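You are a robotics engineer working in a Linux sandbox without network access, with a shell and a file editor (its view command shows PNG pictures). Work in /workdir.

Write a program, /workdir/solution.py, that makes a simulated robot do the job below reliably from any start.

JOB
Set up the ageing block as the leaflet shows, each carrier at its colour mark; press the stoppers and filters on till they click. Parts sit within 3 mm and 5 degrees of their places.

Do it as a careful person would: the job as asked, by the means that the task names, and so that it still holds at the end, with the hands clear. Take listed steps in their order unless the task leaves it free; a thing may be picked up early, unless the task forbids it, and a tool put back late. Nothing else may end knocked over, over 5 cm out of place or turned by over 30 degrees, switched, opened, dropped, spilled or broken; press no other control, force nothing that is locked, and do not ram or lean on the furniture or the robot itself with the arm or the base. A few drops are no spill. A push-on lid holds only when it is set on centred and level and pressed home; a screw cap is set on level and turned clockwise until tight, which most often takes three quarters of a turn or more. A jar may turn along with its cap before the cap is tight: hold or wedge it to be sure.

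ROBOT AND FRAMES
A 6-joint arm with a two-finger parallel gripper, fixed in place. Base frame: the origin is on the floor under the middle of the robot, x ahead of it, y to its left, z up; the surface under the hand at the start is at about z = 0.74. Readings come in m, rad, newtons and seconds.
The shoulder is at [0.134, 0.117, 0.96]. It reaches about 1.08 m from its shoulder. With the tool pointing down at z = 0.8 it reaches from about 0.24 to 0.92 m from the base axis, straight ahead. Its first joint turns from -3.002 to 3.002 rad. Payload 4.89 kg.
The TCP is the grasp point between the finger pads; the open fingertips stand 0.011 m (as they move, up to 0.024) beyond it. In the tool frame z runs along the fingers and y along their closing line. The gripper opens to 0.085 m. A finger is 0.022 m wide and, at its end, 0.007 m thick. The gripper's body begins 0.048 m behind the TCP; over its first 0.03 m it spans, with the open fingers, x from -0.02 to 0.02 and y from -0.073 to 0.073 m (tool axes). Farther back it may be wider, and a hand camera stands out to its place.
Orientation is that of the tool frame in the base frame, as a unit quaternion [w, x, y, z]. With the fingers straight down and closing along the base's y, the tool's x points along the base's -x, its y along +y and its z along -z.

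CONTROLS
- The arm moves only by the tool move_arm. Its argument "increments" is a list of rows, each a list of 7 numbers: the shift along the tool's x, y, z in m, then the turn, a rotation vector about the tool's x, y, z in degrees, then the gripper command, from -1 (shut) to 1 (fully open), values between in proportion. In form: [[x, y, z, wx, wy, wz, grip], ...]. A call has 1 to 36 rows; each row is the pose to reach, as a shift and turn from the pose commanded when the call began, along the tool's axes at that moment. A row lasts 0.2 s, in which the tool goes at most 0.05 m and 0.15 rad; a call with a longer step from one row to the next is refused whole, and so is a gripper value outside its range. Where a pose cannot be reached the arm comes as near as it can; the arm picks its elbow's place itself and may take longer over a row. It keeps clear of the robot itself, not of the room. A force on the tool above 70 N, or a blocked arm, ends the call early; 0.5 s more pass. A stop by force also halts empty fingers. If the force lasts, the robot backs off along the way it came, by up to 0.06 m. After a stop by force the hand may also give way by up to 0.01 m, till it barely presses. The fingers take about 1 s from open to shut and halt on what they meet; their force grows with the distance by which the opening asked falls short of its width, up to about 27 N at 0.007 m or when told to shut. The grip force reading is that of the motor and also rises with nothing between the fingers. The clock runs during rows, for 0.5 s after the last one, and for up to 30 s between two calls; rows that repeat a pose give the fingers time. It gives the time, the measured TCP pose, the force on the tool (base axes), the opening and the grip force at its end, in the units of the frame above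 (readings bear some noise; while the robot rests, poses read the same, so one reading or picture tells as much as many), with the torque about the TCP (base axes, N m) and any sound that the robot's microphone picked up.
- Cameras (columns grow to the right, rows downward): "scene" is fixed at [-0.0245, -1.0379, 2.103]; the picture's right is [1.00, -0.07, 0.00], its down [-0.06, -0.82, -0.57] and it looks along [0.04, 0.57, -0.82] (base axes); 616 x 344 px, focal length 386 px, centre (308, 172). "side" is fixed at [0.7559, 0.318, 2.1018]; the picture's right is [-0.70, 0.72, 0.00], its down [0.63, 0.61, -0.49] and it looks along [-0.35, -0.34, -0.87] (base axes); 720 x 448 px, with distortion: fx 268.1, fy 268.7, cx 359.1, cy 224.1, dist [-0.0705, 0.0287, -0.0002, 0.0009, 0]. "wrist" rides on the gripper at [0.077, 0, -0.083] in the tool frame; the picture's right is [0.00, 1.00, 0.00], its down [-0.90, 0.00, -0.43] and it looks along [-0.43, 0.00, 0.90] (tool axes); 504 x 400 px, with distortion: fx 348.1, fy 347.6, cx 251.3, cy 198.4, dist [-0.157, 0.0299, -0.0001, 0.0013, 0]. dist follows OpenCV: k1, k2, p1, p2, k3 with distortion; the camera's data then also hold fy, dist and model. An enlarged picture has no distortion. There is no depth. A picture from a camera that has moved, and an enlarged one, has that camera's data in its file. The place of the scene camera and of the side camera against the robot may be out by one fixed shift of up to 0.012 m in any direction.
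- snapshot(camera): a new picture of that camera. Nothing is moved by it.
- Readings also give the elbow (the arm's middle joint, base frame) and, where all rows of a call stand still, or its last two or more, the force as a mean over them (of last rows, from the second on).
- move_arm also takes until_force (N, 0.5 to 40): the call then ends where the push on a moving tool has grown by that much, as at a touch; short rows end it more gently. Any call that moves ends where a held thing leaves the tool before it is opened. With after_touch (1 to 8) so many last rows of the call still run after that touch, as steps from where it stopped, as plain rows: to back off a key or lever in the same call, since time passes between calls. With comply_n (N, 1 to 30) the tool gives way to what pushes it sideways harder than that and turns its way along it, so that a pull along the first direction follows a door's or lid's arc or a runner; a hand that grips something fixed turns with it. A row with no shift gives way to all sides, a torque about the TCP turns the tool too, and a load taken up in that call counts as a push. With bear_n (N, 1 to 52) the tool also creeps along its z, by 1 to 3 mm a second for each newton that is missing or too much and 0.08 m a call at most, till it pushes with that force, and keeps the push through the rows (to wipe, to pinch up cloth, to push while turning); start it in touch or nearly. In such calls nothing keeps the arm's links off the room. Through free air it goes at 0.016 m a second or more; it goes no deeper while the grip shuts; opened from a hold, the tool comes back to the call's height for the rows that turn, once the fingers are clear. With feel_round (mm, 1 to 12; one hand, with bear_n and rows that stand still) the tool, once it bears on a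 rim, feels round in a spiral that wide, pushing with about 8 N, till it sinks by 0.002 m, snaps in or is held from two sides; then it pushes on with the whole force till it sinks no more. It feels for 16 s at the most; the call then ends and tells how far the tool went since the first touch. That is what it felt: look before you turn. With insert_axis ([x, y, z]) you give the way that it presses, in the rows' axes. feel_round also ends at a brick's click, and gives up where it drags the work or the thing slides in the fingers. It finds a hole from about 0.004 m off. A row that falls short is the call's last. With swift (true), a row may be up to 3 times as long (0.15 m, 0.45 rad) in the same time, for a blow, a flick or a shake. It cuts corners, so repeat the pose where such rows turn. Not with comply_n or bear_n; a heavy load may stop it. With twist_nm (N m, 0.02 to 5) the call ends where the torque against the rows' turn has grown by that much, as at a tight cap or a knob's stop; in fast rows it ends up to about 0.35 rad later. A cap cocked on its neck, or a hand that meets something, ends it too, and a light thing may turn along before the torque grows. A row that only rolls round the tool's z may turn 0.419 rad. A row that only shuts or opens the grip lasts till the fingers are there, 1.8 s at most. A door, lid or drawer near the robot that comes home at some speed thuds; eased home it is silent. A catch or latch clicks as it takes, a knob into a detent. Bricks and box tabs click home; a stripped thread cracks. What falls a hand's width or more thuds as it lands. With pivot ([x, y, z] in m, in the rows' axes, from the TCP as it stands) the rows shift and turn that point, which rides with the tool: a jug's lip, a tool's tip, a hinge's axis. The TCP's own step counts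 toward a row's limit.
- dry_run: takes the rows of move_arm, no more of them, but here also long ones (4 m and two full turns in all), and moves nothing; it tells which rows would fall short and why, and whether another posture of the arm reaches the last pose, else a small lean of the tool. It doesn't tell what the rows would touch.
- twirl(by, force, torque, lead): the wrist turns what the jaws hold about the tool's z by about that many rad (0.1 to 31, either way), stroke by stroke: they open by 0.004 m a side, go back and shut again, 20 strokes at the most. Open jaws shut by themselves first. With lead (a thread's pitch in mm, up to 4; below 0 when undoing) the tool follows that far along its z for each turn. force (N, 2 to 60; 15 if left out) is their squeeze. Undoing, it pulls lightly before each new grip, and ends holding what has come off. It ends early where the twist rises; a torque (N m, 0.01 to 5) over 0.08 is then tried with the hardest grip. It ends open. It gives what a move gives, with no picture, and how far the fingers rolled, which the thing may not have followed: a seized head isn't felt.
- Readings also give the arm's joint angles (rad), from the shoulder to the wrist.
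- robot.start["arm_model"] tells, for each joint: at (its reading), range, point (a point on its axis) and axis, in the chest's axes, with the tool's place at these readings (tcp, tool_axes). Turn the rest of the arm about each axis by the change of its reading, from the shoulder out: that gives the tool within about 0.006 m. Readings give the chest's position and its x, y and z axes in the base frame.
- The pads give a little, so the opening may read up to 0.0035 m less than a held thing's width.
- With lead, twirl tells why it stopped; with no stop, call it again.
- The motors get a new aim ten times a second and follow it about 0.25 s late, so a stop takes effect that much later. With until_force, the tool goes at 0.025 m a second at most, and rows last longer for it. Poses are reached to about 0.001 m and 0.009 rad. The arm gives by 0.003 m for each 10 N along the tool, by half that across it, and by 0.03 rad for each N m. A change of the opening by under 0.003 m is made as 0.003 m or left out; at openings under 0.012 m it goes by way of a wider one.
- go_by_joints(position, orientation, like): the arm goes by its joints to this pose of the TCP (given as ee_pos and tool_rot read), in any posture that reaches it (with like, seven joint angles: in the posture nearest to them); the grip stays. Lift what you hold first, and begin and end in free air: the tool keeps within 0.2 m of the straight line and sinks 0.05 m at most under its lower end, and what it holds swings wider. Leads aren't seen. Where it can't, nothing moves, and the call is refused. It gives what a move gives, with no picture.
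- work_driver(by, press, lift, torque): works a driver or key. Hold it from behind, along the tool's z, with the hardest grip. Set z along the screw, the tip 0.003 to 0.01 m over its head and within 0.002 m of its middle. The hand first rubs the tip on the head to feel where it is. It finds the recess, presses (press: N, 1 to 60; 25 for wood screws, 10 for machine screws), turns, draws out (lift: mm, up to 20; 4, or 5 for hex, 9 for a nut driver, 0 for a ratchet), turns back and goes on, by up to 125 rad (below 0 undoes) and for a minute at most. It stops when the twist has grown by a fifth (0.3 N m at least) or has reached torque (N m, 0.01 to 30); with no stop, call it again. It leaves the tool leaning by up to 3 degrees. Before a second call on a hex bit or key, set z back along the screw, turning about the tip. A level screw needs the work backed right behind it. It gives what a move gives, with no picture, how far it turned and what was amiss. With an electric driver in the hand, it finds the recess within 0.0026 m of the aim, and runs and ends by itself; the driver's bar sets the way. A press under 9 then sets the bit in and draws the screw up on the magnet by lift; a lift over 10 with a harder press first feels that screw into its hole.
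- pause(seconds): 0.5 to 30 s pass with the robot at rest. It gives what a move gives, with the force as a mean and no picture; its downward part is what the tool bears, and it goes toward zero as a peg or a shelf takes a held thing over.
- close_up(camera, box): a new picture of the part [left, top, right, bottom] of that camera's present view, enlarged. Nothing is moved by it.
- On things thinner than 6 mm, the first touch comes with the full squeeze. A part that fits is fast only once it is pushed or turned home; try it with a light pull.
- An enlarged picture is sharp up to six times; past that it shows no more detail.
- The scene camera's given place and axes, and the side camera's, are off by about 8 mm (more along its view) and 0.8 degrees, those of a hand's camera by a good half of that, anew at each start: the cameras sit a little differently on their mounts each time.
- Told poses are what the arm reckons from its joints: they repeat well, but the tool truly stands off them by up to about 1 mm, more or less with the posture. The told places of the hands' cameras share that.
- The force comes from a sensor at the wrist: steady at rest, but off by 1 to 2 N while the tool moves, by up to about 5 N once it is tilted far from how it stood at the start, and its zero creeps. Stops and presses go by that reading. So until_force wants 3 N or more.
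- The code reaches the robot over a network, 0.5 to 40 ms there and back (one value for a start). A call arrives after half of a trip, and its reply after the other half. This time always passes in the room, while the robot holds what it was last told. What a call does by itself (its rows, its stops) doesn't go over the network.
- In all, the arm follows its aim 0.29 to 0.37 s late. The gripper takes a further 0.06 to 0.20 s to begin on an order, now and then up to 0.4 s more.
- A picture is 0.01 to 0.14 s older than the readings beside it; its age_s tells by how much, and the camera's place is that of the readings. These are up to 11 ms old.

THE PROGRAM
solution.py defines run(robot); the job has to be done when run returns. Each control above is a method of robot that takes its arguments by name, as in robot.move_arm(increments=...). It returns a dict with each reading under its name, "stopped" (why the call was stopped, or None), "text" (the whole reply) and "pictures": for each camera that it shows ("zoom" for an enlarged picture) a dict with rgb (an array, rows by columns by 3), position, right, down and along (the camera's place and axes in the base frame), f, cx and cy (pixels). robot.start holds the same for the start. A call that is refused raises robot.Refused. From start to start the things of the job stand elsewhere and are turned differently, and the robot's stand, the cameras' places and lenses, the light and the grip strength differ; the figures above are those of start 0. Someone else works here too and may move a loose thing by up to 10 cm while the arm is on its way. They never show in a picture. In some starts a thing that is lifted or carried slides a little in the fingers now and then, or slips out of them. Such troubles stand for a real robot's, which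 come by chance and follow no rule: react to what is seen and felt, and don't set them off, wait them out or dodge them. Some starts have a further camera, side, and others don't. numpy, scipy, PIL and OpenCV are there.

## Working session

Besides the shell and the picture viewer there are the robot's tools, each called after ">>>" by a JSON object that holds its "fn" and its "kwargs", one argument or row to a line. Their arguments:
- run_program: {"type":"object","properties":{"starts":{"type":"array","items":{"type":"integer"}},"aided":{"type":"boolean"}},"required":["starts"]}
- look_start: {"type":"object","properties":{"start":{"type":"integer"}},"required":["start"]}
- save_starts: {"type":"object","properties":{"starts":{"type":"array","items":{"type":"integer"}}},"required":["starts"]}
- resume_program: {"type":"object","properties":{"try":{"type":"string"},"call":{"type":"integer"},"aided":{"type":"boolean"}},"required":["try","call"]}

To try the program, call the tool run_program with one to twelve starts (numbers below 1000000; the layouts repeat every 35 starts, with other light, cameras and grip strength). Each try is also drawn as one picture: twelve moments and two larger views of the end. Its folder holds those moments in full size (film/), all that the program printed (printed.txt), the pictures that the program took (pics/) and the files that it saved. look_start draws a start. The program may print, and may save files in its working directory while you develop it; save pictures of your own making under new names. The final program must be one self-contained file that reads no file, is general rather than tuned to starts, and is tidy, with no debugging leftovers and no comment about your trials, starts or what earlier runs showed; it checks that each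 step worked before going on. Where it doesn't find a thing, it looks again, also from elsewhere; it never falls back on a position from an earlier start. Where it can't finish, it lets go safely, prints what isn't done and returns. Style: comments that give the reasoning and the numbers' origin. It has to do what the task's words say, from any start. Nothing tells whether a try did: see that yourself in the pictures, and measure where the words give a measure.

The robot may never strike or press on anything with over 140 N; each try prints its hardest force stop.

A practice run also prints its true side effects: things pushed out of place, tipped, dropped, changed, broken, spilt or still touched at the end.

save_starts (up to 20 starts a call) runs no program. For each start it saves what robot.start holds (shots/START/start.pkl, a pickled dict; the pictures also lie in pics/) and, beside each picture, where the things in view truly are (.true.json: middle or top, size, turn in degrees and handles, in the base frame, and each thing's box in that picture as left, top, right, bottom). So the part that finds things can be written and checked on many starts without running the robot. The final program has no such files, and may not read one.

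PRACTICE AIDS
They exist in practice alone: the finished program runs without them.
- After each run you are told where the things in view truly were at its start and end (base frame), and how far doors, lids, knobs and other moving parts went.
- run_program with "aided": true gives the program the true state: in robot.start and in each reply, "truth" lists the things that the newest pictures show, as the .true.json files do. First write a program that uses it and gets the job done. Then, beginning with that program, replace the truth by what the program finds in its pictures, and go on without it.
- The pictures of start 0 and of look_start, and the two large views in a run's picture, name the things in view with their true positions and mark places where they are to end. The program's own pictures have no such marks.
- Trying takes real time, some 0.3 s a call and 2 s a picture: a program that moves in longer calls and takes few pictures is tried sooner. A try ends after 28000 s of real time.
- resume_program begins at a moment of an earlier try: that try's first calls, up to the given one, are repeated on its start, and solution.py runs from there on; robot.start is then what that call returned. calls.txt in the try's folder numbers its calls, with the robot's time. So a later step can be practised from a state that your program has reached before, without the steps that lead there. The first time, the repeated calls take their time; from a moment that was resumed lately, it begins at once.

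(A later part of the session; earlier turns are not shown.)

View /workdir/pics/m.png

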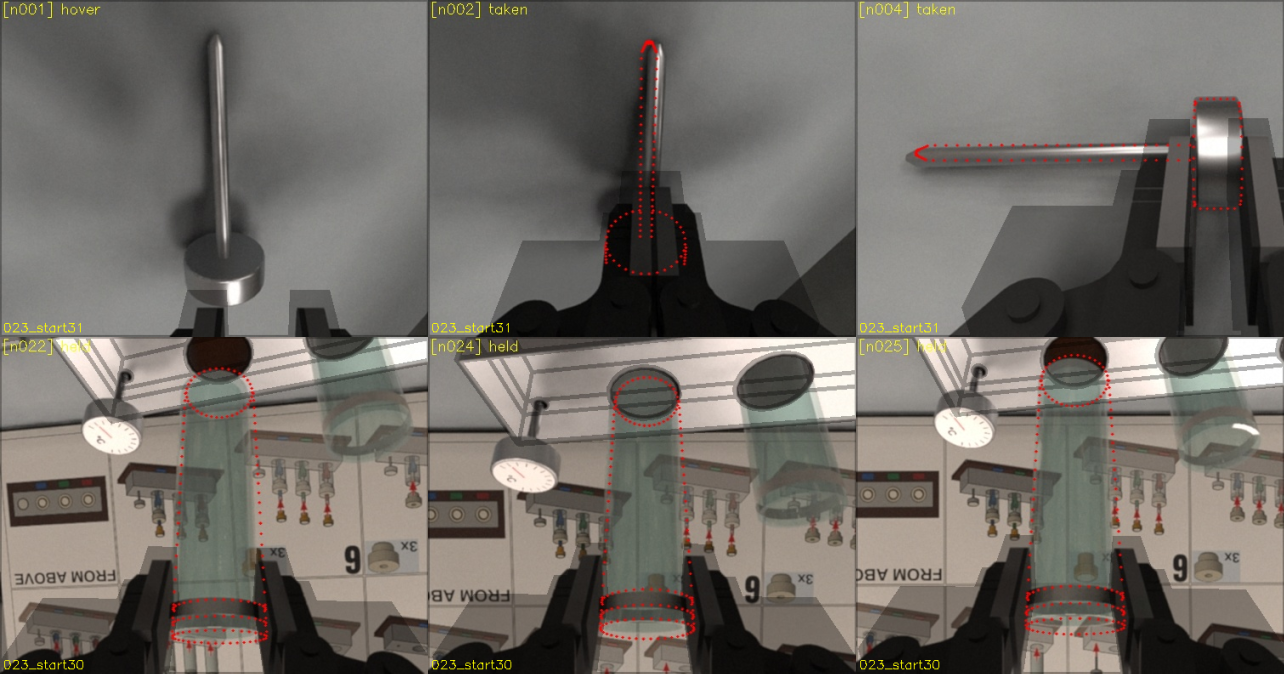

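```bash
cd /workdir && wc -l src/* && cat build.sh && cat fitx.py
```

```text
    88 src/a_head.py
    62 src/b_arm.py
   222 src/c_picture.py
   200 src/d_shapes.py
   153 src/e_world.py
   198 src/f_motion.py
   193 src/g_survey.py
    64 src/h_clutter.py
   188 src/i_grips.py
   315 src/j_find.py
   367 src/k_hands.py
   159 src/l_job.py
  2209 total
#!/bin/sh
# build.sh [extra file]: solution.py = src/*.py (+ a practice driver)
cat src/*.py $1 > solution.py && python3 -m py_compile solution.py
from dev import *
def fit(arm, picture, leeway, start=np.zeros(8),sizes=(0.02,0)):
    kind, tool, hold = arm.held.kind, arm.pose, arm.hold
    closing = np.array([0, 1.0, 0])
    shifts, turns = frame(UP @ tool.axes, closing), np.column_stack([np.cross(closing, hold.axis), closing, hold.axis])
    handle = hold.inverse()((tip_depth(arm.opening) - 0.008) * UP)[2] * UP
    squash = min(arm.opening / arm.grip.width, 1) if kind.soft else 1
    def moved(x):
        x = start[:6] + x[:6]
        pivot = Pose(hold(handle), hold.axes).nudged(np.concatenate([shifts @ x[:3], turns @ x[3:]]))
        return Pose(pivot(-handle), pivot.axes)
    def outline(x, _):
        pose = moved(x)
        points, tangents, seen = kind.outline(pose, tool.inverse()(picture.camera.at))
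        points = pose.at + (points - pose.at) * (1 + start[6]+x[6]) * (1, squash+start[7]+x[7], 1)
        return tool(points), tangents @ tool.axes.T, seen
    x, _, shares = fit_outline(outline, (*leeway, *sizes), [picture], (0.0025, 0.0015, 0.001, 0.0005,0.0005))
    return shares[0], moved(x), start+x
```

```bash
cd /workdir && cat src/k_hands.py
```

```text
# ---------------------------------------------------------------- taking and setting down

# A push (N) that tells a touch from the 1 to 2 N by which the reading is off in motion.
TOUCH = 4.0
# Rows this long (m) take the tool along at 7.5 mm/s; a stop takes 0.35 s, and so comes some 9 N late.
CREEP = 0.0015
# A stopper is gripped only this much (m) under its width: its bore is just 1.2 mm wider than the stem.
GENTLE = 0.0027
# How far a held part may be off its expected pose: shifts across, along the closing line and
# upward (m), roll, pitch and spin (rad). On its rest it keeps its height and slant; aloft it may
# sink between the pads and swing.
RESTING = (0.0015, 0.002, 0.0002, 0.02, 0.003, 0.3)
ALOFT = (0.001, 0.0003, 0.003, 0.003, 0.05, 0.1)


def holding(arm):
    """Whether the fingers still press on something as wide as the part; the pads give by up to 0.0035 m."""
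    return (arm.held is not None and arm.reading["grasp_force"] > 0.6
            and -0.005 - 0.005 * arm.held.kind.soft < arm.opening - arm.grip.width < 0.003)


def fit_held(arm, picture, leeway, start=np.zeros(6)):
    """The held part's pose in the tool frame that fits the picture, and the share of edges found."""
    kind, tool, hold = arm.held.kind, arm.pose, arm.hold
    closing = np.array([0, 1.0, 0])
    shifts, turns = frame(UP @ tool.axes, closing), np.column_stack([np.cross(closing, hold.axis), closing, hold.axis])
    handle = hold.inverse()((tip_depth(arm.opening) - 0.008) * UP)[2] * UP
    squash = min(arm.opening / arm.grip.width, 1) if kind.soft else 1

    def moved(x):
        x = start + x[:6]
        pivot = Pose(hold(handle), hold.axes).nudged(np.concatenate([shifts @ x[:3], turns @ x[3:]]))
        return Pose(pivot(-handle), pivot.axes)

    def outline(x, _):
        pose = moved(x)
        points, tangents, seen = kind.outline(pose, tool.inverse()(picture.camera.at))
        # Blur changes a part's apparent size by 1 or 2 %, so the size is left free: it tells no depth.
        points = pose.at + (points - pose.at) * (1 + x[6]) * (1, squash, 1)
        return tool(points), tangents @ tool.axes.T, seen

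    x, _, shares = fit_outline(outline, (*leeway, 0.02), [picture], (0.0025, 0.0015, 0.001, 0.0005))
    return shares[0], moved(x)


def held_picture(arm):
    return arm.world.strike_out(arm.close_up(extent(arm.held.kind, arm.pose * arm.hold), 0.01))


def grasp(arm, part, grip, tool):
    """Takes the open hand down to this pose and shuts it on the part."""
    world, kind = arm.world, part.kind
    arm.set_fingers(grip.width + 2 * GAPE)
    above = tool.shifted(0.05 * UP)
    arm.travel(above)
    # It may have been moved while the arm was on its way.
    picture = arm.close_up(extent(kind, part.pose), 0.008)
    in_view = picture.shows(extent(kind, part.pose)).mean() > 0.3
    pose, shares = fit_part(world, part, part.pose, [world.strike_out(picture)], (0.002, 0.001),
                            (0.001, 0.001, 0.0003, 0, 0, 0.01))
    note("hover", part, shares, apart(kind, pose, part.pose), in_view, picture=picture)
    if in_view and not part.placed and (shares[0] < 0.3 or apart(kind, pose, part.pose) > 0.004):
        raise Trouble(f"the {part} is no longer where it was")
    arm.line(tool, until_force=TOUCH)
    if norm(arm.pose.at - tool.at) > 0.003:
        note("blocked", arm.pose.at - tool.at, arm.reading["stopped"])
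        arm.line(above)
        raise Trouble(f"the fingers met something on the way to the {part}")
    for opening in grip.width - GENTLE - np.array([0, 0.001, 0.002]) if kind.soft else (0,):
        if arm.asked < grip.width:
            # The fingers make no small steps, so they go by way of a wider opening.
            arm.set_fingers(grip.width + GAPE)
        arm.set_fingers(opening)
        if arm.reading["grasp_force"] > 1.5:
            break
    arm.held, arm.grip, arm.hold = part, grip, arm.pose.inverse() * part.pose
    note("grip", part, arm.opening, grip.width, grip.lean, arm.reading["grasp_force"], arm.force)
    if not holding(arm):
        release(arm)
        raise Trouble(f"the fingers didn't get hold of the {part}")


def take(arm, part, plan, rise):
    """Grips a part as planned and lifts it by rise."""
    grasp(arm, part, plan.grip, plan.pick)
    # The pads have centred it, and may have rolled it.
    picture = held_picture(arm)
    share, hold = fit_held(arm, picture, RESTING)
    note("taken", part, share, (hold.at - arm.hold.at) * 1000, np.degrees(rotvec(hold.axes @ arm.hold.axes.T)), picture=picture, curves=[part.kind.outline(arm.pose * hold, picture.camera.at)], keep=arm)
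    if share > 0.35 and apart(part.kind, hold, arm.hold) < 0.005:
        arm.hold = hold
    part.pose = None
    if arm.line(arm.pose.shifted(rise * UP), until_force=15) or not holding(arm):
        raise Trouble(f"the {part} didn't come up ({arm.reading['stopped']})")


def release(arm):
    """Opens the fingers a little and draws them up and off the part."""
    arm.held.pose = arm.pose * arm.hold
    arm.held = None
    arm.set_fingers(max(arm.grip.width, arm.opening) + 2 * GAPE)
    arm.line(arm.pose.shifted(0.05 * UP), step=0.01)


def sight_held(arm):
    """Measures how the part sits between the pads; it may have slid or swung. Returns by how much."""
    picture, before = held_picture(arm), arm.hold
    share, hold = fit_held(arm, picture, ALOFT)
    # One rim is easily taken for the next, so a fit far off has to be clearly better.
    other = best_of([fit_held(arm, picture, ALOFT, np.array([across, 0, up, 0, pitch, 0]))
                     for across, up, pitch in grid((-0.004, 0, 0.004), (-0.01, -0.005, 0, 0.005), (-0.2, 0, 0.2))])
    first = share
    if other[0] > share + 0.12:
        share, hold = other
    note("held", arm.held, share, (hold.at - arm.hold.at) * 1000, np.degrees(rotvec(hold.axes @ arm.hold.axes.T)), "first", first, "other", other[0], picture=picture, curves=[arm.held.kind.outline(arm.pose * hold, picture.camera.at)], keep=arm)
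    if share < 0.35:
        raise Trouble(f"the {arm.held} can't be made out in the fingers")
    arm.hold = hold
    return apart(arm.held.kind, before, hold)


def placing(arm, goal, rise, keyed=False):
    """The best pose of the tool that brings the held part to goal: (cost, pose)."""
    options = Options(arm.world, arm.held, goal, rise, only=Grip(arm.hold, arm.grip.width, 0.0))
    options.weigh(0)
    costs = options.cost[0] + 0.5 * np.abs(options.q[0] - arm.joints) @ EFFORT
    costs[keyed & (np.abs(np.sin(SPINS)) > 0.01)] = np.inf
    return costs.min(), options.tool(0, costs.argmin())


def lower(arm, goal, beyond, force=TOUCH):
    """Goes down to goal and up to beyond past it, creeping near it, till the part is borne."""
    above = goal.shifted(0.005 * UP)
    if arm.pose.at[2] > above.at[2] and arm.line(above, step=0.004, until_force=force):
        return
    arm.line(goal.shifted(-beyond * UP), step=CREEP, until_force=force)


def set_down(arm, tool):
    """Sets the held part down, the tool being at this pose when it rests."""
    arm.travel(tool.shifted(0.05 * UP))
    # A gentle grip would slide down a part before the touch is felt.
    lower(arm, tool, 0.002 if arm.held.kind.soft else 0.012)
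    note("set down", arm.held, (arm.pose.at - tool.at) * 1000, arm.reading["stopped"])
    release(arm)


def put_aside(arm):
    """Gets rid of the held part at a free place, in any way that it can rest there."""
    world, part = arm.world, arm.held
    cost, tool = min([placing(arm, halt, 0.05) for halt in halts(world, part, 180)] + [(np.inf, None)],
                     key=lambda pair: pair[0])
    if not np.isfinite(cost):
        # No pose suits, so it is lowered as it hangs, till it touches.
        spot = free_spots(world, part)[0]
        spheres = arm.load()
        low = (arm.pose(spheres[:, :3])[:, 2] - spheres[:, 3]).min()
        middle = (arm.pose * arm.hold).at
        tool = arm.pose.shifted(spot - (middle[0], middle[1], min(low, arm.lowest(arm.joints[None])[0])))
    set_down(arm, tool)


# ---------------------------------------------------------------- seating

def sight_target(arm, socket):
    """Where the held part's middle is as it enters, and at the end; None if the place isn't seen.

    Part and place are seen in one view, so the arm's and the camera's errors drop out."""
    world, kind, block = arm.world, arm.held.kind, arm.world.fixtures[BLOCK]
    seat, carrier = socket.seat(block, kind), socket.parts.get(CARRIER)
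    if carrier:
        picture = arm.close_up(extent(STEM, carrier.pose)[:-1], 0.02)
    else:
        picture = arm.close_up(block(grid(np.clip(socket.x + np.array([-0.06, 0.06]), -0.115, 0.115), (-0.03, 0.03), (0,))), 0.008)
    for low, high, radius in () if kind.glass else kind.solids:
        picture.cover((arm.pose * arm.hold)(np.vstack([circle((0, 0, z), radius + 0.0005, 16)[0] for z in (low, high)])))

    def fit_stem(start):
        x, _, shares = fit_outline(lambda x, _: STEM.outline(carrier.pose.shifted(start + x), picture.camera.at),
                                   (0.002, 0.002, 0), [picture], (0.002, 0.001, 0.0005))
        return shares[0] - 20 * norm(start + x), start + x

    if carrier:
        # The stem has some play in the tube and in the stopper.
        share, shift = best_of([fit_stem(start) for start in grid((-0.003, 0, 0.003), (-0.003, 0, 0.003), (0,))])
        mouth = carrier.pose(CARRIER.half * UP) + shift
        curves = [STEM.outline(carrier.pose.shifted(shift), picture.camera.at)]
    else:
        pose, (share,) = fit_fixture(BLOCK, block, [picture], (0.002, 0.001, 0.0005), height=0.0003)
        shift = socket.seat(pose, kind).at - seat.at
        mouth = shift + (socket.parts[TUBE].pose(TUBE.half * UP) if TUBE in socket.parts else seat.at)
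        curves = [BLOCK.outline(pose)]
    note("target", share, shift * 1000, (mouth - seat.at)[:2] * 1000, picture=picture, curves=curves)
    if share < 0.35 or norm(shift) > 0.005:
        return None
    return np.array([*mouth[:2], seat.at[2] + kind.sink]), seat.at + shift * (1, 1, 0)


def enter(arm, axes, mouth, feel):
    """Brings the held part's middle to mouth and on into the opening; tells whether it went in."""
    kind = arm.held.kind
    over = Pose(mouth + 0.005 * UP - axes @ arm.hold.at, axes)
    inside = over.shifted(-(0.005 + min(0.01, kind.sink / 2)) * UP)
    if not arm.line(over, step=0.005, until_force=TOUCH):
        arm.settle(over)
    # After a stop the hand may have backed off, so a slower touch follows.
    if not (arm.line(inside, step=CREEP, until_force=TOUCH + 2) and arm.line(inside, step=CREEP / 3, until_force=TOUCH)):
        return True
    note("rim", ((arm.pose * arm.hold).at - mouth) * 1000, arm.force)
    if feel:
        arm.rows([arm.pose], rest=3, bear_n=8, feel_round=4, insert_axis=[float(v) for v in -UP @ arm.pose.axes])
        note("felt", ((arm.pose * arm.hold).at - mouth) * 1000, arm.reading["text"][-200:])
    else:
        # A picture leaves open how far along the line of sight the part's end is; the touch tells.
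        sight_held(arm)
        part = arm.pose * arm.hold
        sight = part(-kind.half * UP) - arm.pose(LENS)
        depth = np.clip(mouth[2] - part.at[2], -0.008, 0.008)
        arm.hold = arm.pose.inverse() * part.shifted(sight * depth / sight[2])
    return arm.clicked or (arm.pose * arm.hold).at[2] < mouth[2] - 0.004


def push_home(arm, end):
    """Slides the held part down till its middle is at end; tells whether it is home."""
    kind = arm.held.kind
    home = Pose(end - arm.pose.axes @ arm.hold.at, arm.pose.axes)
    if kind.soft:
        # Only a hard grip can press it, which is safe once its plug is in the tube.
        lower(arm, home.shifted(0.003 * UP), 0)
        arm.set_fingers(0)
    for force in (15, 22, 30, 38) if kind.clicks else (TOUCH + 2, 10, 15):
        if not arm.clicked:
            # The arm gives by 0.3 mm a newton.
            lower(arm, home, 0.008 + 0.0003 * force, force)
        left = arm.pose.at[2] - home.at[2]
        note("push", force, left * 1000, arm.force, arm.opening, arm.clicked)
        if arm.clicked if kind.clicks else left < 0.003:
            return True
    return not kind.clicks and left < 0.008


def seat_held(arm, socket):
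    """Brings the held part into its socket and lets go of it there."""
    world, part, kind = arm.world, arm.held, arm.held.kind
    misses, searched = 0, False
    for _ in range(8):
        seat = socket.seat(world.fixtures[BLOCK], kind)
        cost, tool = placing(arm, seat, kind.sink + HOVER, kind is CARRIER)
        if not np.isfinite(cost):
            raise Trouble(f"the {part} can't be seated as it is held")
        arm.travel(tool.shifted((kind.sink + HOVER) * UP))
        if sight_held(arm) > 0.006:
            continue
        target = sight_target(arm, socket)
        if target is None and searched:
            raise Trouble(f"the place for the {part} can't be made out")
        if target is None:
            searched = True
            refind_block(arm)
            continue
        cost, tool = placing(arm, seat, kind.sink + HOVER, kind is CARRIER)
        if not np.isfinite(cost) or angle(tool.axes[:, 1], arm.pose.axes[:, 1]) > 25:
            continue
        mouth, end = target
        arm.clicked = False
        entered = enter(arm, tool.axes, mouth, feel=misses > 0)
        # Where it was felt in, the touch knows the place better than the camera.
        if entered and push_home(arm, end + ((arm.pose * arm.hold).at - mouth) * (1, 1, 0)):
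            return release(arm)
        if not holding(arm):
            raise Trouble(f"the {part} slipped out of the fingers")
        if entered and kind.clicks:
            # Squeezed onto the stem, it would pull the carrier out with it.
            release(arm)
            break
        misses += 1
        rise = seat.at[2] + kind.sink + HOVER - (arm.pose * arm.hold).at[2]
        if arm.line(arm.pose.shifted(rise * UP), until_force=15) or misses > 2:
            break
    raise Trouble(f"the {part} doesn't go home")


def refind_block(arm):
    """Finds the block anew after it has been moved."""
    block = find_block(arm)
    pictures = []
    for side in (-1, 1):
        overlook(arm, bearing(block.at) + side * 0.15, min(norm(block.at[:2] - SHOULDER[:2]) - 0.15, 0.66), 1.22, 7)
        pictures.append(arm.close_up(block(BLOCK.points), 0.02))
    block, shares = fit_fixture(BLOCK, block, pictures)
    note("block", block.at, shares)
    if shares.max() > 0.5:
        arm.world.move_block(block)


def sits(arm, part, socket):
    """Checks from close by that a part sits at its place, within the job's 3 mm and 5 degrees."""
    world, kind = arm.world, part.kind
    seat, tried = socket.seat(world.fixtures[BLOCK], kind), []
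    for _ in range(3):
        pictures, sights = close_views(arm, part, seat, tried)
        tried += sights
        pose, shares = fit_part(world, part, Pose(seat.at, frame(UP, part.pose.axes[:, 1])), pictures)
        note("sits", part, shares, (pose.at - seat.at) * 1000, angle(pose.axis, UP), picture=pictures[0], curves=[kind.outline(pose, pictures[0].camera.at)])
        off = pose.at - seat.at
        # Sideways the hole leaves it 2 mm of play at most, so there the camera's own 1.5 mm are allowed for.
        if shares.mean() > 0.45 and abs(off[2]) < 0.003 and norm(off[:2]) < 0.0045 and angle(pose.axis, UP) < 4.5:
            part.pose = pose
            if CARRIER in socket.parts:
                # What sits on the stem has centred it.
                carrier = socket.parts[CARRIER]
                carrier.pose = Pose((*pose.at[:2], carrier.pose.at[2]), frame(UP, carrier.pose.axes[:, 1]))
            return True
    return False


def twist(arm, socket):
    """By how much (rad) a carrier is turned from its place, by an enlarged view of its specimens."""
    world, carrier = arm.world, socket.parts[CARRIER]
    seat = socket.seat(world.fixtures[BLOCK], CARRIER)
    # Seen from low down and up to 50 degrees from face on, one strip shifts against the other by
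    # some 0.2 mm a degree; at 25 degrees their edges stand apart best.
    views = [(tool, sight, abs(90 - angle(unit(sight * (1, 1, 0)), seat.axes[:, 0])))
             for tool, sight in arm.viewpoints(seat(-0.01 * UP), (0.2, 0.24, 0.28, 0.33), (48, 55, 62))]
    tried = []
    for _ in range(3 if views else 0):
        tool, sight, _ = min(views, key=lambda view: 0.3 * arm.effort(view[0]) + 4 * norm(view[0](LENS) - seat.at)
                             + 3 * view[1][2] ** 2 + ((view[2] - 25) / 30) ** 2 + 5 * (view[2] > 50)
                             + sum(max(2 - angle(view[1], other) / 15, 0) for other in tried))
        tried.append(sight)
        arm.travel(tool)
        picture = arm.close_up(seat(np.outer((-0.03, 0.008), UP)), 0.012)

        def fit(across, spin):
            start = np.concatenate([across * unit(np.cross(sight, UP)), spin * UP])
            x, _, shares = fit_outline(lambda x, _: WAIST.outline(seat.nudged(start + x), picture.camera.at),
                                       (0.0015, 0.0015, 0.001, 0, 0, 0.2), [picture], (0.002, 0.001, 0.0005, 0.0003), 0.0001)
            return shares[0], start + x

        share, x = best_of([fit(*start) for start in grid((-0.0015, 0, 0.0015), np.radians(np.arange(-90, 90, 6)))])
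        note("twist", np.degrees(x[5]), share, x[:3] * 1000, angle(sight, -UP), abs(90 - angle(unit(sight * (1, 1, 0)), seat.axes[:, 0])), picture=picture, curves=[WAIST.outline(seat.nudged(x), picture.camera.at)], truth=seat)
        if share > 0.55:
            carrier.pose = Pose(carrier.pose.at, seat.nudged(x).axes)
            return (x[5] + np.pi / 2) % np.pi - np.pi / 2
    raise Trouble("the carrier's specimens can't be made out")


def true_up(arm, socket):
    """Turns a carrier where it stands, by its stem or its filter, till it is well within the job's 5 degrees."""
    for _ in range(4):
        off = twist(arm, socket)
        if abs(off) < np.radians(3.5 if FILTER in socket.parts else 2.5):
            return True
        carrier = socket.parts[CARRIER]
        part = socket.parts.get(FILTER, carrier)
        options = Options(arm.world, part, part.pose, 0.05, (carrier,))
        plan = plan_move(options, options, True)
        if not plan.grip:
            break
        grasp(arm, part, plan.grip, plan.pick)
        back = Pose(part.pose.at, turn(-off * UP)) * Pose(-part.pose.at, np.eye(3))
        arm.line(back * arm.pose)
        carrier.pose = back * carrier.pose
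        release(arm)
    return False
```

```bash
cd /workdir && cat src/a_head.py src/b_arm.py src/c_picture.py
```

```text
"""Sets up the air ageing block as its leaflet shows."""
import functools
import itertools

import cv2
import numpy as np
from scipy import fft, ndimage
from scipy.optimize import least_squares
from scipy.spatial import cKDTree
from scipy.spatial.transform import Rotation

UP = np.array([0.0, 0.0, 1.0])
BENCH = 0.74


# ---------------------------------------------------------------- geometry

def norm(v):
    return np.sqrt((v * v).sum(-1))


def unit(v):
    return v / np.maximum(norm(v), 1e-12)[..., None]


def turn(rotvec):
    return Rotation.from_rotvec(rotvec).as_matrix()


def rotvec(matrix):
    return Rotation.from_matrix(matrix).as_rotvec()


def level(yaw):
    """The level direction at this yaw."""
    return np.stack([np.cos(yaw), np.sin(yaw), np.zeros_like(yaw)], -1)


def frame(axis, side):
    """Axes with z along axis and y as near to side as can be."""
    y = unit(side - (side * axis).sum(-1, keepdims=True) * axis)
    axis = np.broadcast_to(axis, y.shape)
    return np.stack([np.cross(y, axis), y, axis], -1)


def angle(a, b):
    return np.degrees(np.arccos(np.clip((a * b).sum(-1), -1, 1)))


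def grid(*ranges):
    return np.stack(np.meshgrid(*ranges, indexing="ij"), -1).reshape(-1, len(ranges))


def span(low, high, step):
    return np.linspace(low, high, int(np.ceil((high - low) / step - 1e-9)) + 1)


def best_of(found):
    """Of (score, thing) pairs, the one with the highest score."""
    return max(found, key=lambda pair: pair[0])


class Pose:
    """A place and axes (columns)."""

    def __init__(self, at, axes):
        self.at, self.axes = np.asarray(at, float), np.asarray(axes, float)

    @property
    def axis(self):
        return self.axes[:, 2]

    def __call__(self, points):
        return np.asarray(points) @ self.axes.T + self.at

    def __mul__(self, other):
        return Pose(self(other.at), self.axes @ other.axes)

    def inverse(self):
        return Pose(-self.at @ self.axes, self.axes.T)

    def shifted(self, by):
        return Pose(self.at + by, self.axes)

    def nudged(self, step):
        """Shifted by step[:3] and turned by step[3:], both in the outer axes."""
        return Pose(self.at + step[:3], turn(step[3:6]) @ self.axes)


# ---------------------------------------------------------------- the arm's shape

# Link lengths and joint ranges, worked out from robot.start["arm_model"].
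SHOULDER = np.array([0.06, 0.0, 0.96])
UPPER, FORE, SIDE, WRIST, HAND = 0.425, 0.392, 0.134, 0.100, 0.242
# The ranges are narrowed to stay off the ends, the stretched elbow and the wrist's dead points.
JOINT_LOW = np.array([-2.6, -1.2, 0.16, -1.05, 0.45, -2.92])
JOINT_HIGH = np.array([2.6, 1.85, 2.55, 4.3, 2.69, 2.92])


def forward(q):
    """Joint angles (..., 6) -> TCP, tool axes and the chain elbow, wrist 1, wrist 2, wrist 3."""
    q = np.asarray(q, float)
    sin, cos = (lambda a: np.sin(a)[..., None]), (lambda a: np.cos(a)[..., None])
    out, side = level(q[..., 0]), level(q[..., 0] + np.pi / 2)
    fore, pitch = q[..., 1] + q[..., 2], q[..., 1] + q[..., 2] - q[..., 3]
    link = cos(pitch) * out - sin(pitch) * UP
    z = sin(q[..., 4]) * np.cross(side, link) + cos(q[..., 4]) * side
    x = -cos(q[..., 5]) * link - sin(q[..., 5]) * np.cross(z, link)
    elbow = SHOULDER + UPPER * (sin(q[..., 1]) * out + cos(q[..., 1]) * UP)
    first = elbow + FORE * (sin(fore) * out + cos(fore) * UP)
    second = first + SIDE * side
    third = second + WRIST * link
    return third + HAND * z, np.stack([x, np.cross(z, x), z], -1), (elbow, first, second, third)


def inverse(at, axes):
    """Joint angles (elbow up) for TCP poses, and whether they lie within range."""
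    x, z = axes[..., 0], axes[..., 2]
    wrist = at - HAND * z - SHOULDER
    q0 = np.arctan2(wrist[..., 1], wrist[..., 0]) - np.arcsin(SIDE / np.maximum(norm(wrist[..., :2]), SIDE))
    out, side = level(q0), level(q0 + np.pi / 2)
    pitch = np.arctan2(-(z * out).sum(-1), -z[..., 2])
    link = np.cos(pitch)[..., None] * out - np.sin(pitch)[..., None] * UP
    rest = wrist - WRIST * link
    far, high = (rest * out).sum(-1), rest[..., 2]
    bend = np.clip((far ** 2 + high ** 2 - UPPER ** 2 - FORE ** 2) / (2 * UPPER * FORE), -1, 1)
    q2 = np.arccos(bend)
    q1 = np.arctan2(far, high) - np.arctan2(FORE * np.sin(q2), UPPER + FORE * bend)
    q4 = np.arccos(np.clip((z * side).sum(-1), -1, 1))
    q5 = np.arctan2(-(x * np.cross(z, link)).sum(-1), -(x * link).sum(-1))
    q = np.stack([q0, q1, q2, q1 + q2 - pitch, q4, q5], -1)
    return q, ((q > JOINT_LOW) & (q < JOINT_HIGH)).all(-1)


def tip_depth(opening):
    """How far the fingertips stand beyond the TCP: 0.024 shut, 0.011 open, on the links' arc."""
    return np.sqrt(0.057 ** 2 - (opening / 2 - 0.0058) ** 2) - 0.0327


def finger_boxes(opening):
    """Pads, outer links and knuckles of both fingers as (low, high) corners in the tool frame."""
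    half, tip = opening / 2, tip_depth(opening)
    wide = 0.064 + 0.11 * opening
    one = [((-0.011, half, tip - 0.020), (0.011, half + 0.008, tip)),
           ((-0.011, half, tip - 0.038), (0.011, half + 0.012, tip - 0.020)),
           ((-0.018, half + 0.002, tip - 0.056), (0.018, half + 0.028, tip - 0.038)),
           ((-0.020, 0.0, -0.100), (0.020, wide, -0.048))]
    other = [((lo[0], -hi[1], lo[2]), (hi[0], -lo[1], hi[2])) for lo, hi in one]
    return np.array(one + other)


# ---------------------------------------------------------------- pictures

class Picture:
    """A wrist picture without distortion, with its camera's pose and the fingers masked."""

    def __init__(self, data, tool, opening, eye):
        self.rgb = np.ascontiguousarray(data["rgb"])
        self.height, self.width = self.rgb.shape[:2]
        self.f = data["f"]
        # The given centre counts from the picture's corner; indices count from a pixel's middle.
        self.centre = np.array([data["cx"], data["cy"]]) - 0.5
        if "dist" in data:
            lens = np.array([[self.f, 0, self.centre[0]], [0, data["fy"], self.centre[1]], [0, 0, 1]])
            plain = np.array([[self.f, 0, self.centre[0]], [0, self.f, self.centre[1]], [0, 0, 1]])
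            maps = cv2.initUndistortRectifyMap(lens, np.asarray(data["dist"], float), None, plain,
                                               (self.width, self.height), cv2.CV_32FC1)
            self.rgb = cv2.remap(self.rgb, *maps, cv2.INTER_CUBIC, borderMode=cv2.BORDER_REPLICATE)
        axes = np.column_stack([data["right"], data["down"], data["along"]])
        self.told = Pose(data["position"], Rotation.from_matrix(axes).as_matrix())
        self.fields = {}
        self.mount(eye)
        self.open = np.pad(np.ones((self.height - 4, self.width - 4), bool), 2)
        for low, high in finger_boxes(opening):
            self.cover(tool(grid(*zip(low - 0.001, high + 0.001))))

    def mount(self, eye):
        """Corrects the told camera pose by eye, a shift and a turn in the camera's axes."""
        self.camera = self.told * Pose(eye[:3], turn(eye[3:]))

    def cover(self, corners):
        """Leaves out what lies behind the convex thing with these corners."""
        mask = np.zeros(self.open.shape, np.uint8)
        cv2.fillConvexPoly(mask, cv2.convexHull(np.clip(self.project(corners), -9999, 9999).astype(np.int32)), 1)
        self.open &= mask == 0

    def strike_out(self, lines):
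        """Leaves out these lines (each an array of points) and 0.0012 m on both sides of them."""
        mask = np.zeros(self.open.shape, np.uint8)
        for line in lines:
            if ((line - self.camera.at) @ self.camera.axis > 0.03).all():
                pixels = np.clip(np.round(self.project(line)), -9999, 9999).astype(np.int32)
                cv2.polylines(mask, [pixels], False, 1, max(int(0.0024 * self.scale(line.mean(0))), 3))
        self.open &= mask == 0
        self.fields = {}

    def project(self, points):
        local = (points - self.camera.at) @ self.camera.axes
        return local[..., :2] / np.maximum(local[..., 2:], 1e-3) * self.f + self.centre

    def ray(self, pixels):
        plane = (np.asarray(pixels, float) - self.centre) / self.f
        return unit(plane @ self.camera.axes[:, :2].T + self.camera.axes[:, 2])

    def on_level(self, pixels, z):
        """Where the pixels' rays meet the level plane at height z."""
        rays = self.ray(pixels)
        return self.camera.at + rays * ((z - self.camera.at[2]) / np.minimum(rays[..., 2], -1e-3))[..., None]

    def scale(self, point):
        """Pixels per metre at the point."""
        return self.f / max((point - self.camera.at) @ self.camera.axes[:, 2], 0.02)

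    def index(self, pixels):
        """Rows and columns; what falls outside lands on the masked border."""
        return (np.clip(pixels[..., 1] + 0.5, 0, self.height - 1).astype(np.intp),
                np.clip(pixels[..., 0] + 0.5, 0, self.width - 1).astype(np.intp))

    def shows(self, points):
        return self.open[self.index(self.project(points))]

    def smooth(self, blur=1.0):
        if ("smooth", blur) not in self.fields:
            self.fields["smooth", blur] = cv2.GaussianBlur(self.rgb.astype(np.float32), (0, 0), blur)
        return self.fields["smooth", blur]

    def colours(self, points):
        """The colours at those of the points that the picture shows."""
        index = self.index(self.project(points))
        return self.smooth()[index][self.open[index]]

    def edges(self, spread=0):
        """Edge directions as complex numbers: twice the gradient's angle, length up to 1.

        The length saturates so that faint glass counts like a black hole. A spread (pixels)
        widens the edges for a coarse search."""
        if ("edges", spread) not in self.fields:
            if spread:
                sharp = self.edges()
                soft = cv2.GaussianBlur(np.dstack([sharp.real, sharp.imag]), (0, 0), spread)
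                field = (soft[..., 0] + 1j * soft[..., 1]) * np.hypot(1, spread / 1.5)
                field /= np.maximum(1, np.abs(field))
            else:
                field, wide = (((cv2.Sobel(image, -1, 1, 0) + 1j * cv2.Sobel(image, -1, 0, 1)) ** 2).sum(-1) / 64
                               for image in (contrast(self.smooth()), contrast(self.smooth(3.5))))
                grain = self.grain(np.abs(field))
                # A shadow's soft edge is as steep in a blurred picture; only what a sharp one adds counts.
                power = np.maximum(np.sqrt(np.abs(field)) - np.sqrt(np.abs(wide)), 0) ** 2
                floor = np.maximum((0.75 * grain) ** 2, 0.35 * cv2.dilate(power, np.ones((3, 3))))
                field *= power / (power + floor) / (0.75 * np.abs(field) + 1e-9)
            self.fields["edges", spread] = (field * self.open).astype(np.complex64)
        return self.fields["edges", spread]

    def grain(self, power=None):
        """The slope (grey levels a pixel) below which an edge can't be told from the grain."""
        if "grain" not in self.fields:
            if power is None:
                self.edges()
            else:
                self.fields["grain"] = float(np.clip(4.5 * np.sqrt(np.percentile(power[self.open], 30)), 1.2, 5))
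        return self.fields["grain"]


def contrast(rgb):
    """Brightness and two colour differences; colour is weighted up, since shadows have none."""
    mix = np.array([[0.33, 0.9, -0.4], [0.34, -0.9, -0.4], [0.33, 0.0, 0.8]], np.float32)
    return rgb @ mix


def sample(image, pixels):
    """Bilinear samples at an (n, m, 2) array of pixels."""
    pixels = pixels.astype(np.float32)
    return cv2.remap(image, pixels[..., 0], pixels[..., 1], cv2.INTER_LINEAR, borderMode=cv2.BORDER_REPLICATE)


def trace(picture, points, tangents):
    """Outline points in a picture, with their unit normals there."""
    pixels = picture.project(points)
    along = unit(picture.project(points + 1e-4 * tangents) - pixels)
    return pixels, np.stack([-along[..., 1], along[..., 0]], -1)


def agreement(picture, points, tangents, spread):
    """From -1 to 1 for each outline point: how well an edge of the picture runs along there."""
    pixels, normals = trace(picture, points, tangents)
    return (picture.edges(spread)[picture.index(pixels)] * (normals[..., 0] - 1j * normals[..., 1]) ** 2).real


def nearest_edges(picture, pixels, normals, reach):
    """For each outline point the offset (pixels) of the likeliest edge across it, and a weight."""
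    steps = np.arange(-np.ceil(reach) - 2, np.ceil(reach) + 2.1, 0.5)
    line = pixels[:, None] + steps[None, :, None] * normals[:, None]
    along = np.stack([normals[:, 1], -normals[:, 0]], -1)[:, None]
    rows = [contrast(sample(picture.smooth(0.8), line + k * along)) for k in (-1.5, 0, 1.5)]
    mean = sum(rows) / 3
    slope = norm(mean[:, 2:] - mean[:, :-2])
    askew = norm(rows[2] - rows[0])[:, 1:-1] / 3
    middle, before, after = slope[:, 1:-1], slope[:, :-2], slope[:, 2:]
    peak = (middle >= before) & (middle > after) & (askew[:, 1:-1] < 0.6 * middle)
    peak &= picture.open[picture.index(line[:, 2:-2])]
    strength = peak * middle ** 2 / (middle ** 2 + (1.5 * picture.grain()) ** 2)
    best = (strength * middle ** 0.25 * np.exp(-(steps[2:-2] / reach) ** 2)).argmax(1)
    pick = np.arange(len(pixels)), best
    bow = np.minimum(before[pick] - 2 * middle[pick] + after[pick], -1e-6)
    return steps[2:-2][best] + np.clip(0.25 * (before[pick] - after[pick]) / bow, -0.25, 0.25), strength[pick]


def fit_outline(outline, leeway, pictures, reaches, noise=0.0004):
    """Fits parameters so that an outline falls on the pictures' edges (Gauss-Newton).

    outline(x, picture) gives points, tangents and which are in sight; x starts at 0 and is held
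    there with the deviations in leeway. reaches (m) say how far edges are sought in each round.
    Returns x, its deviations and the share of the outline that lies on edges in each picture."""
    leeway = np.asarray(leeway, float)
    x, free = np.zeros(len(leeway)), np.flatnonzero(leeway)
    deviation, shares = leeway.copy(), np.zeros(len(pictures))
    for reach in reaches:
        slopes, offsets, weights, widths = [], [], [], []
        for k, picture in enumerate(pictures):
            points, tangents, seen = outline(x, picture)
            seen = seen & picture.shows(points)
            shares[k] = 0
            if seen.sum() < 8:
                continue
            pixels, normals = trace(picture, points[seen], tangents[seen])
            scale = picture.scale(points[seen].mean(0))
            width = max(reach * scale, 1.5)
            offset, weight = nearest_edges(picture, pixels, normals, width)
            shares[k] = np.mean(weight * (np.abs(offset) < max(0.0006 * scale, 1.2)))
            slope = np.empty((len(pixels), len(free)))
            for column, j in enumerate(free):
                moved = outline(x + 1e-5 * (np.arange(len(x)) == j), picture)[0]
                slope[:, column] = ((picture.project(moved[seen]) - pixels) * normals).sum(1) / 1e-5
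            spread = np.hypot(noise * scale, 0.7)
            slopes.append(slope / spread), offsets.append(offset / spread)
            weights.append(weight), widths.append(np.full(len(offset), 0.35 * width / spread))
        if not slopes:
            break
        slope, offset, weight, width = map(np.concatenate, (slopes, offsets, weights, widths))
        step, prior = np.zeros(len(free)), leeway[free] ** -2.0
        for loosen in (3, 2, 1, 1, 1):
            robust = weight / (1 + ((offset - slope @ step) / (loosen * width)) ** 2) ** 2
            normal = slope.T @ (slope * robust[:, None]) + np.diag(prior)
            step = np.linalg.solve(normal, slope.T @ (robust * offset) - prior * x[free])
        x[free] += step
        deviation[free] = np.sqrt(np.diag(np.linalg.inv(normal)))
    return x, deviation, shares


def circle(centre, radius, count):
    """Points and tangents of a level circle."""
    turns = np.linspace(0, 2 * np.pi, 2 * count + 1)[1::2]
    return np.asarray(centre) + radius * level(turns), level(turns + np.pi / 2)


def polyline(corners, step):
    """Points and tangents along straight stretches, short of their corners."""
    points, tangents = [], []
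    for a, b in zip(np.array(corners[:-1], float), np.array(corners[1:], float)):
        count = max(int(round(norm(b - a) / step)), 1)
        points.append(a + (b - a) * ((np.arange(count) + 0.5) / count)[:, None])
        tangents.append(np.tile(unit(b - a), (count, 1)))
    return np.vstack(points), np.vstack(tangents)


def rectangle(x0, x1, y0, y1, z, step):
    return polyline([(x0, y0, z), (x1, y0, z), (x1, y1, z), (x0, y1, z), (x0, y0, z)], step)


def joined(curves):
    return tuple(np.concatenate(column) for column in zip(*curves))
```

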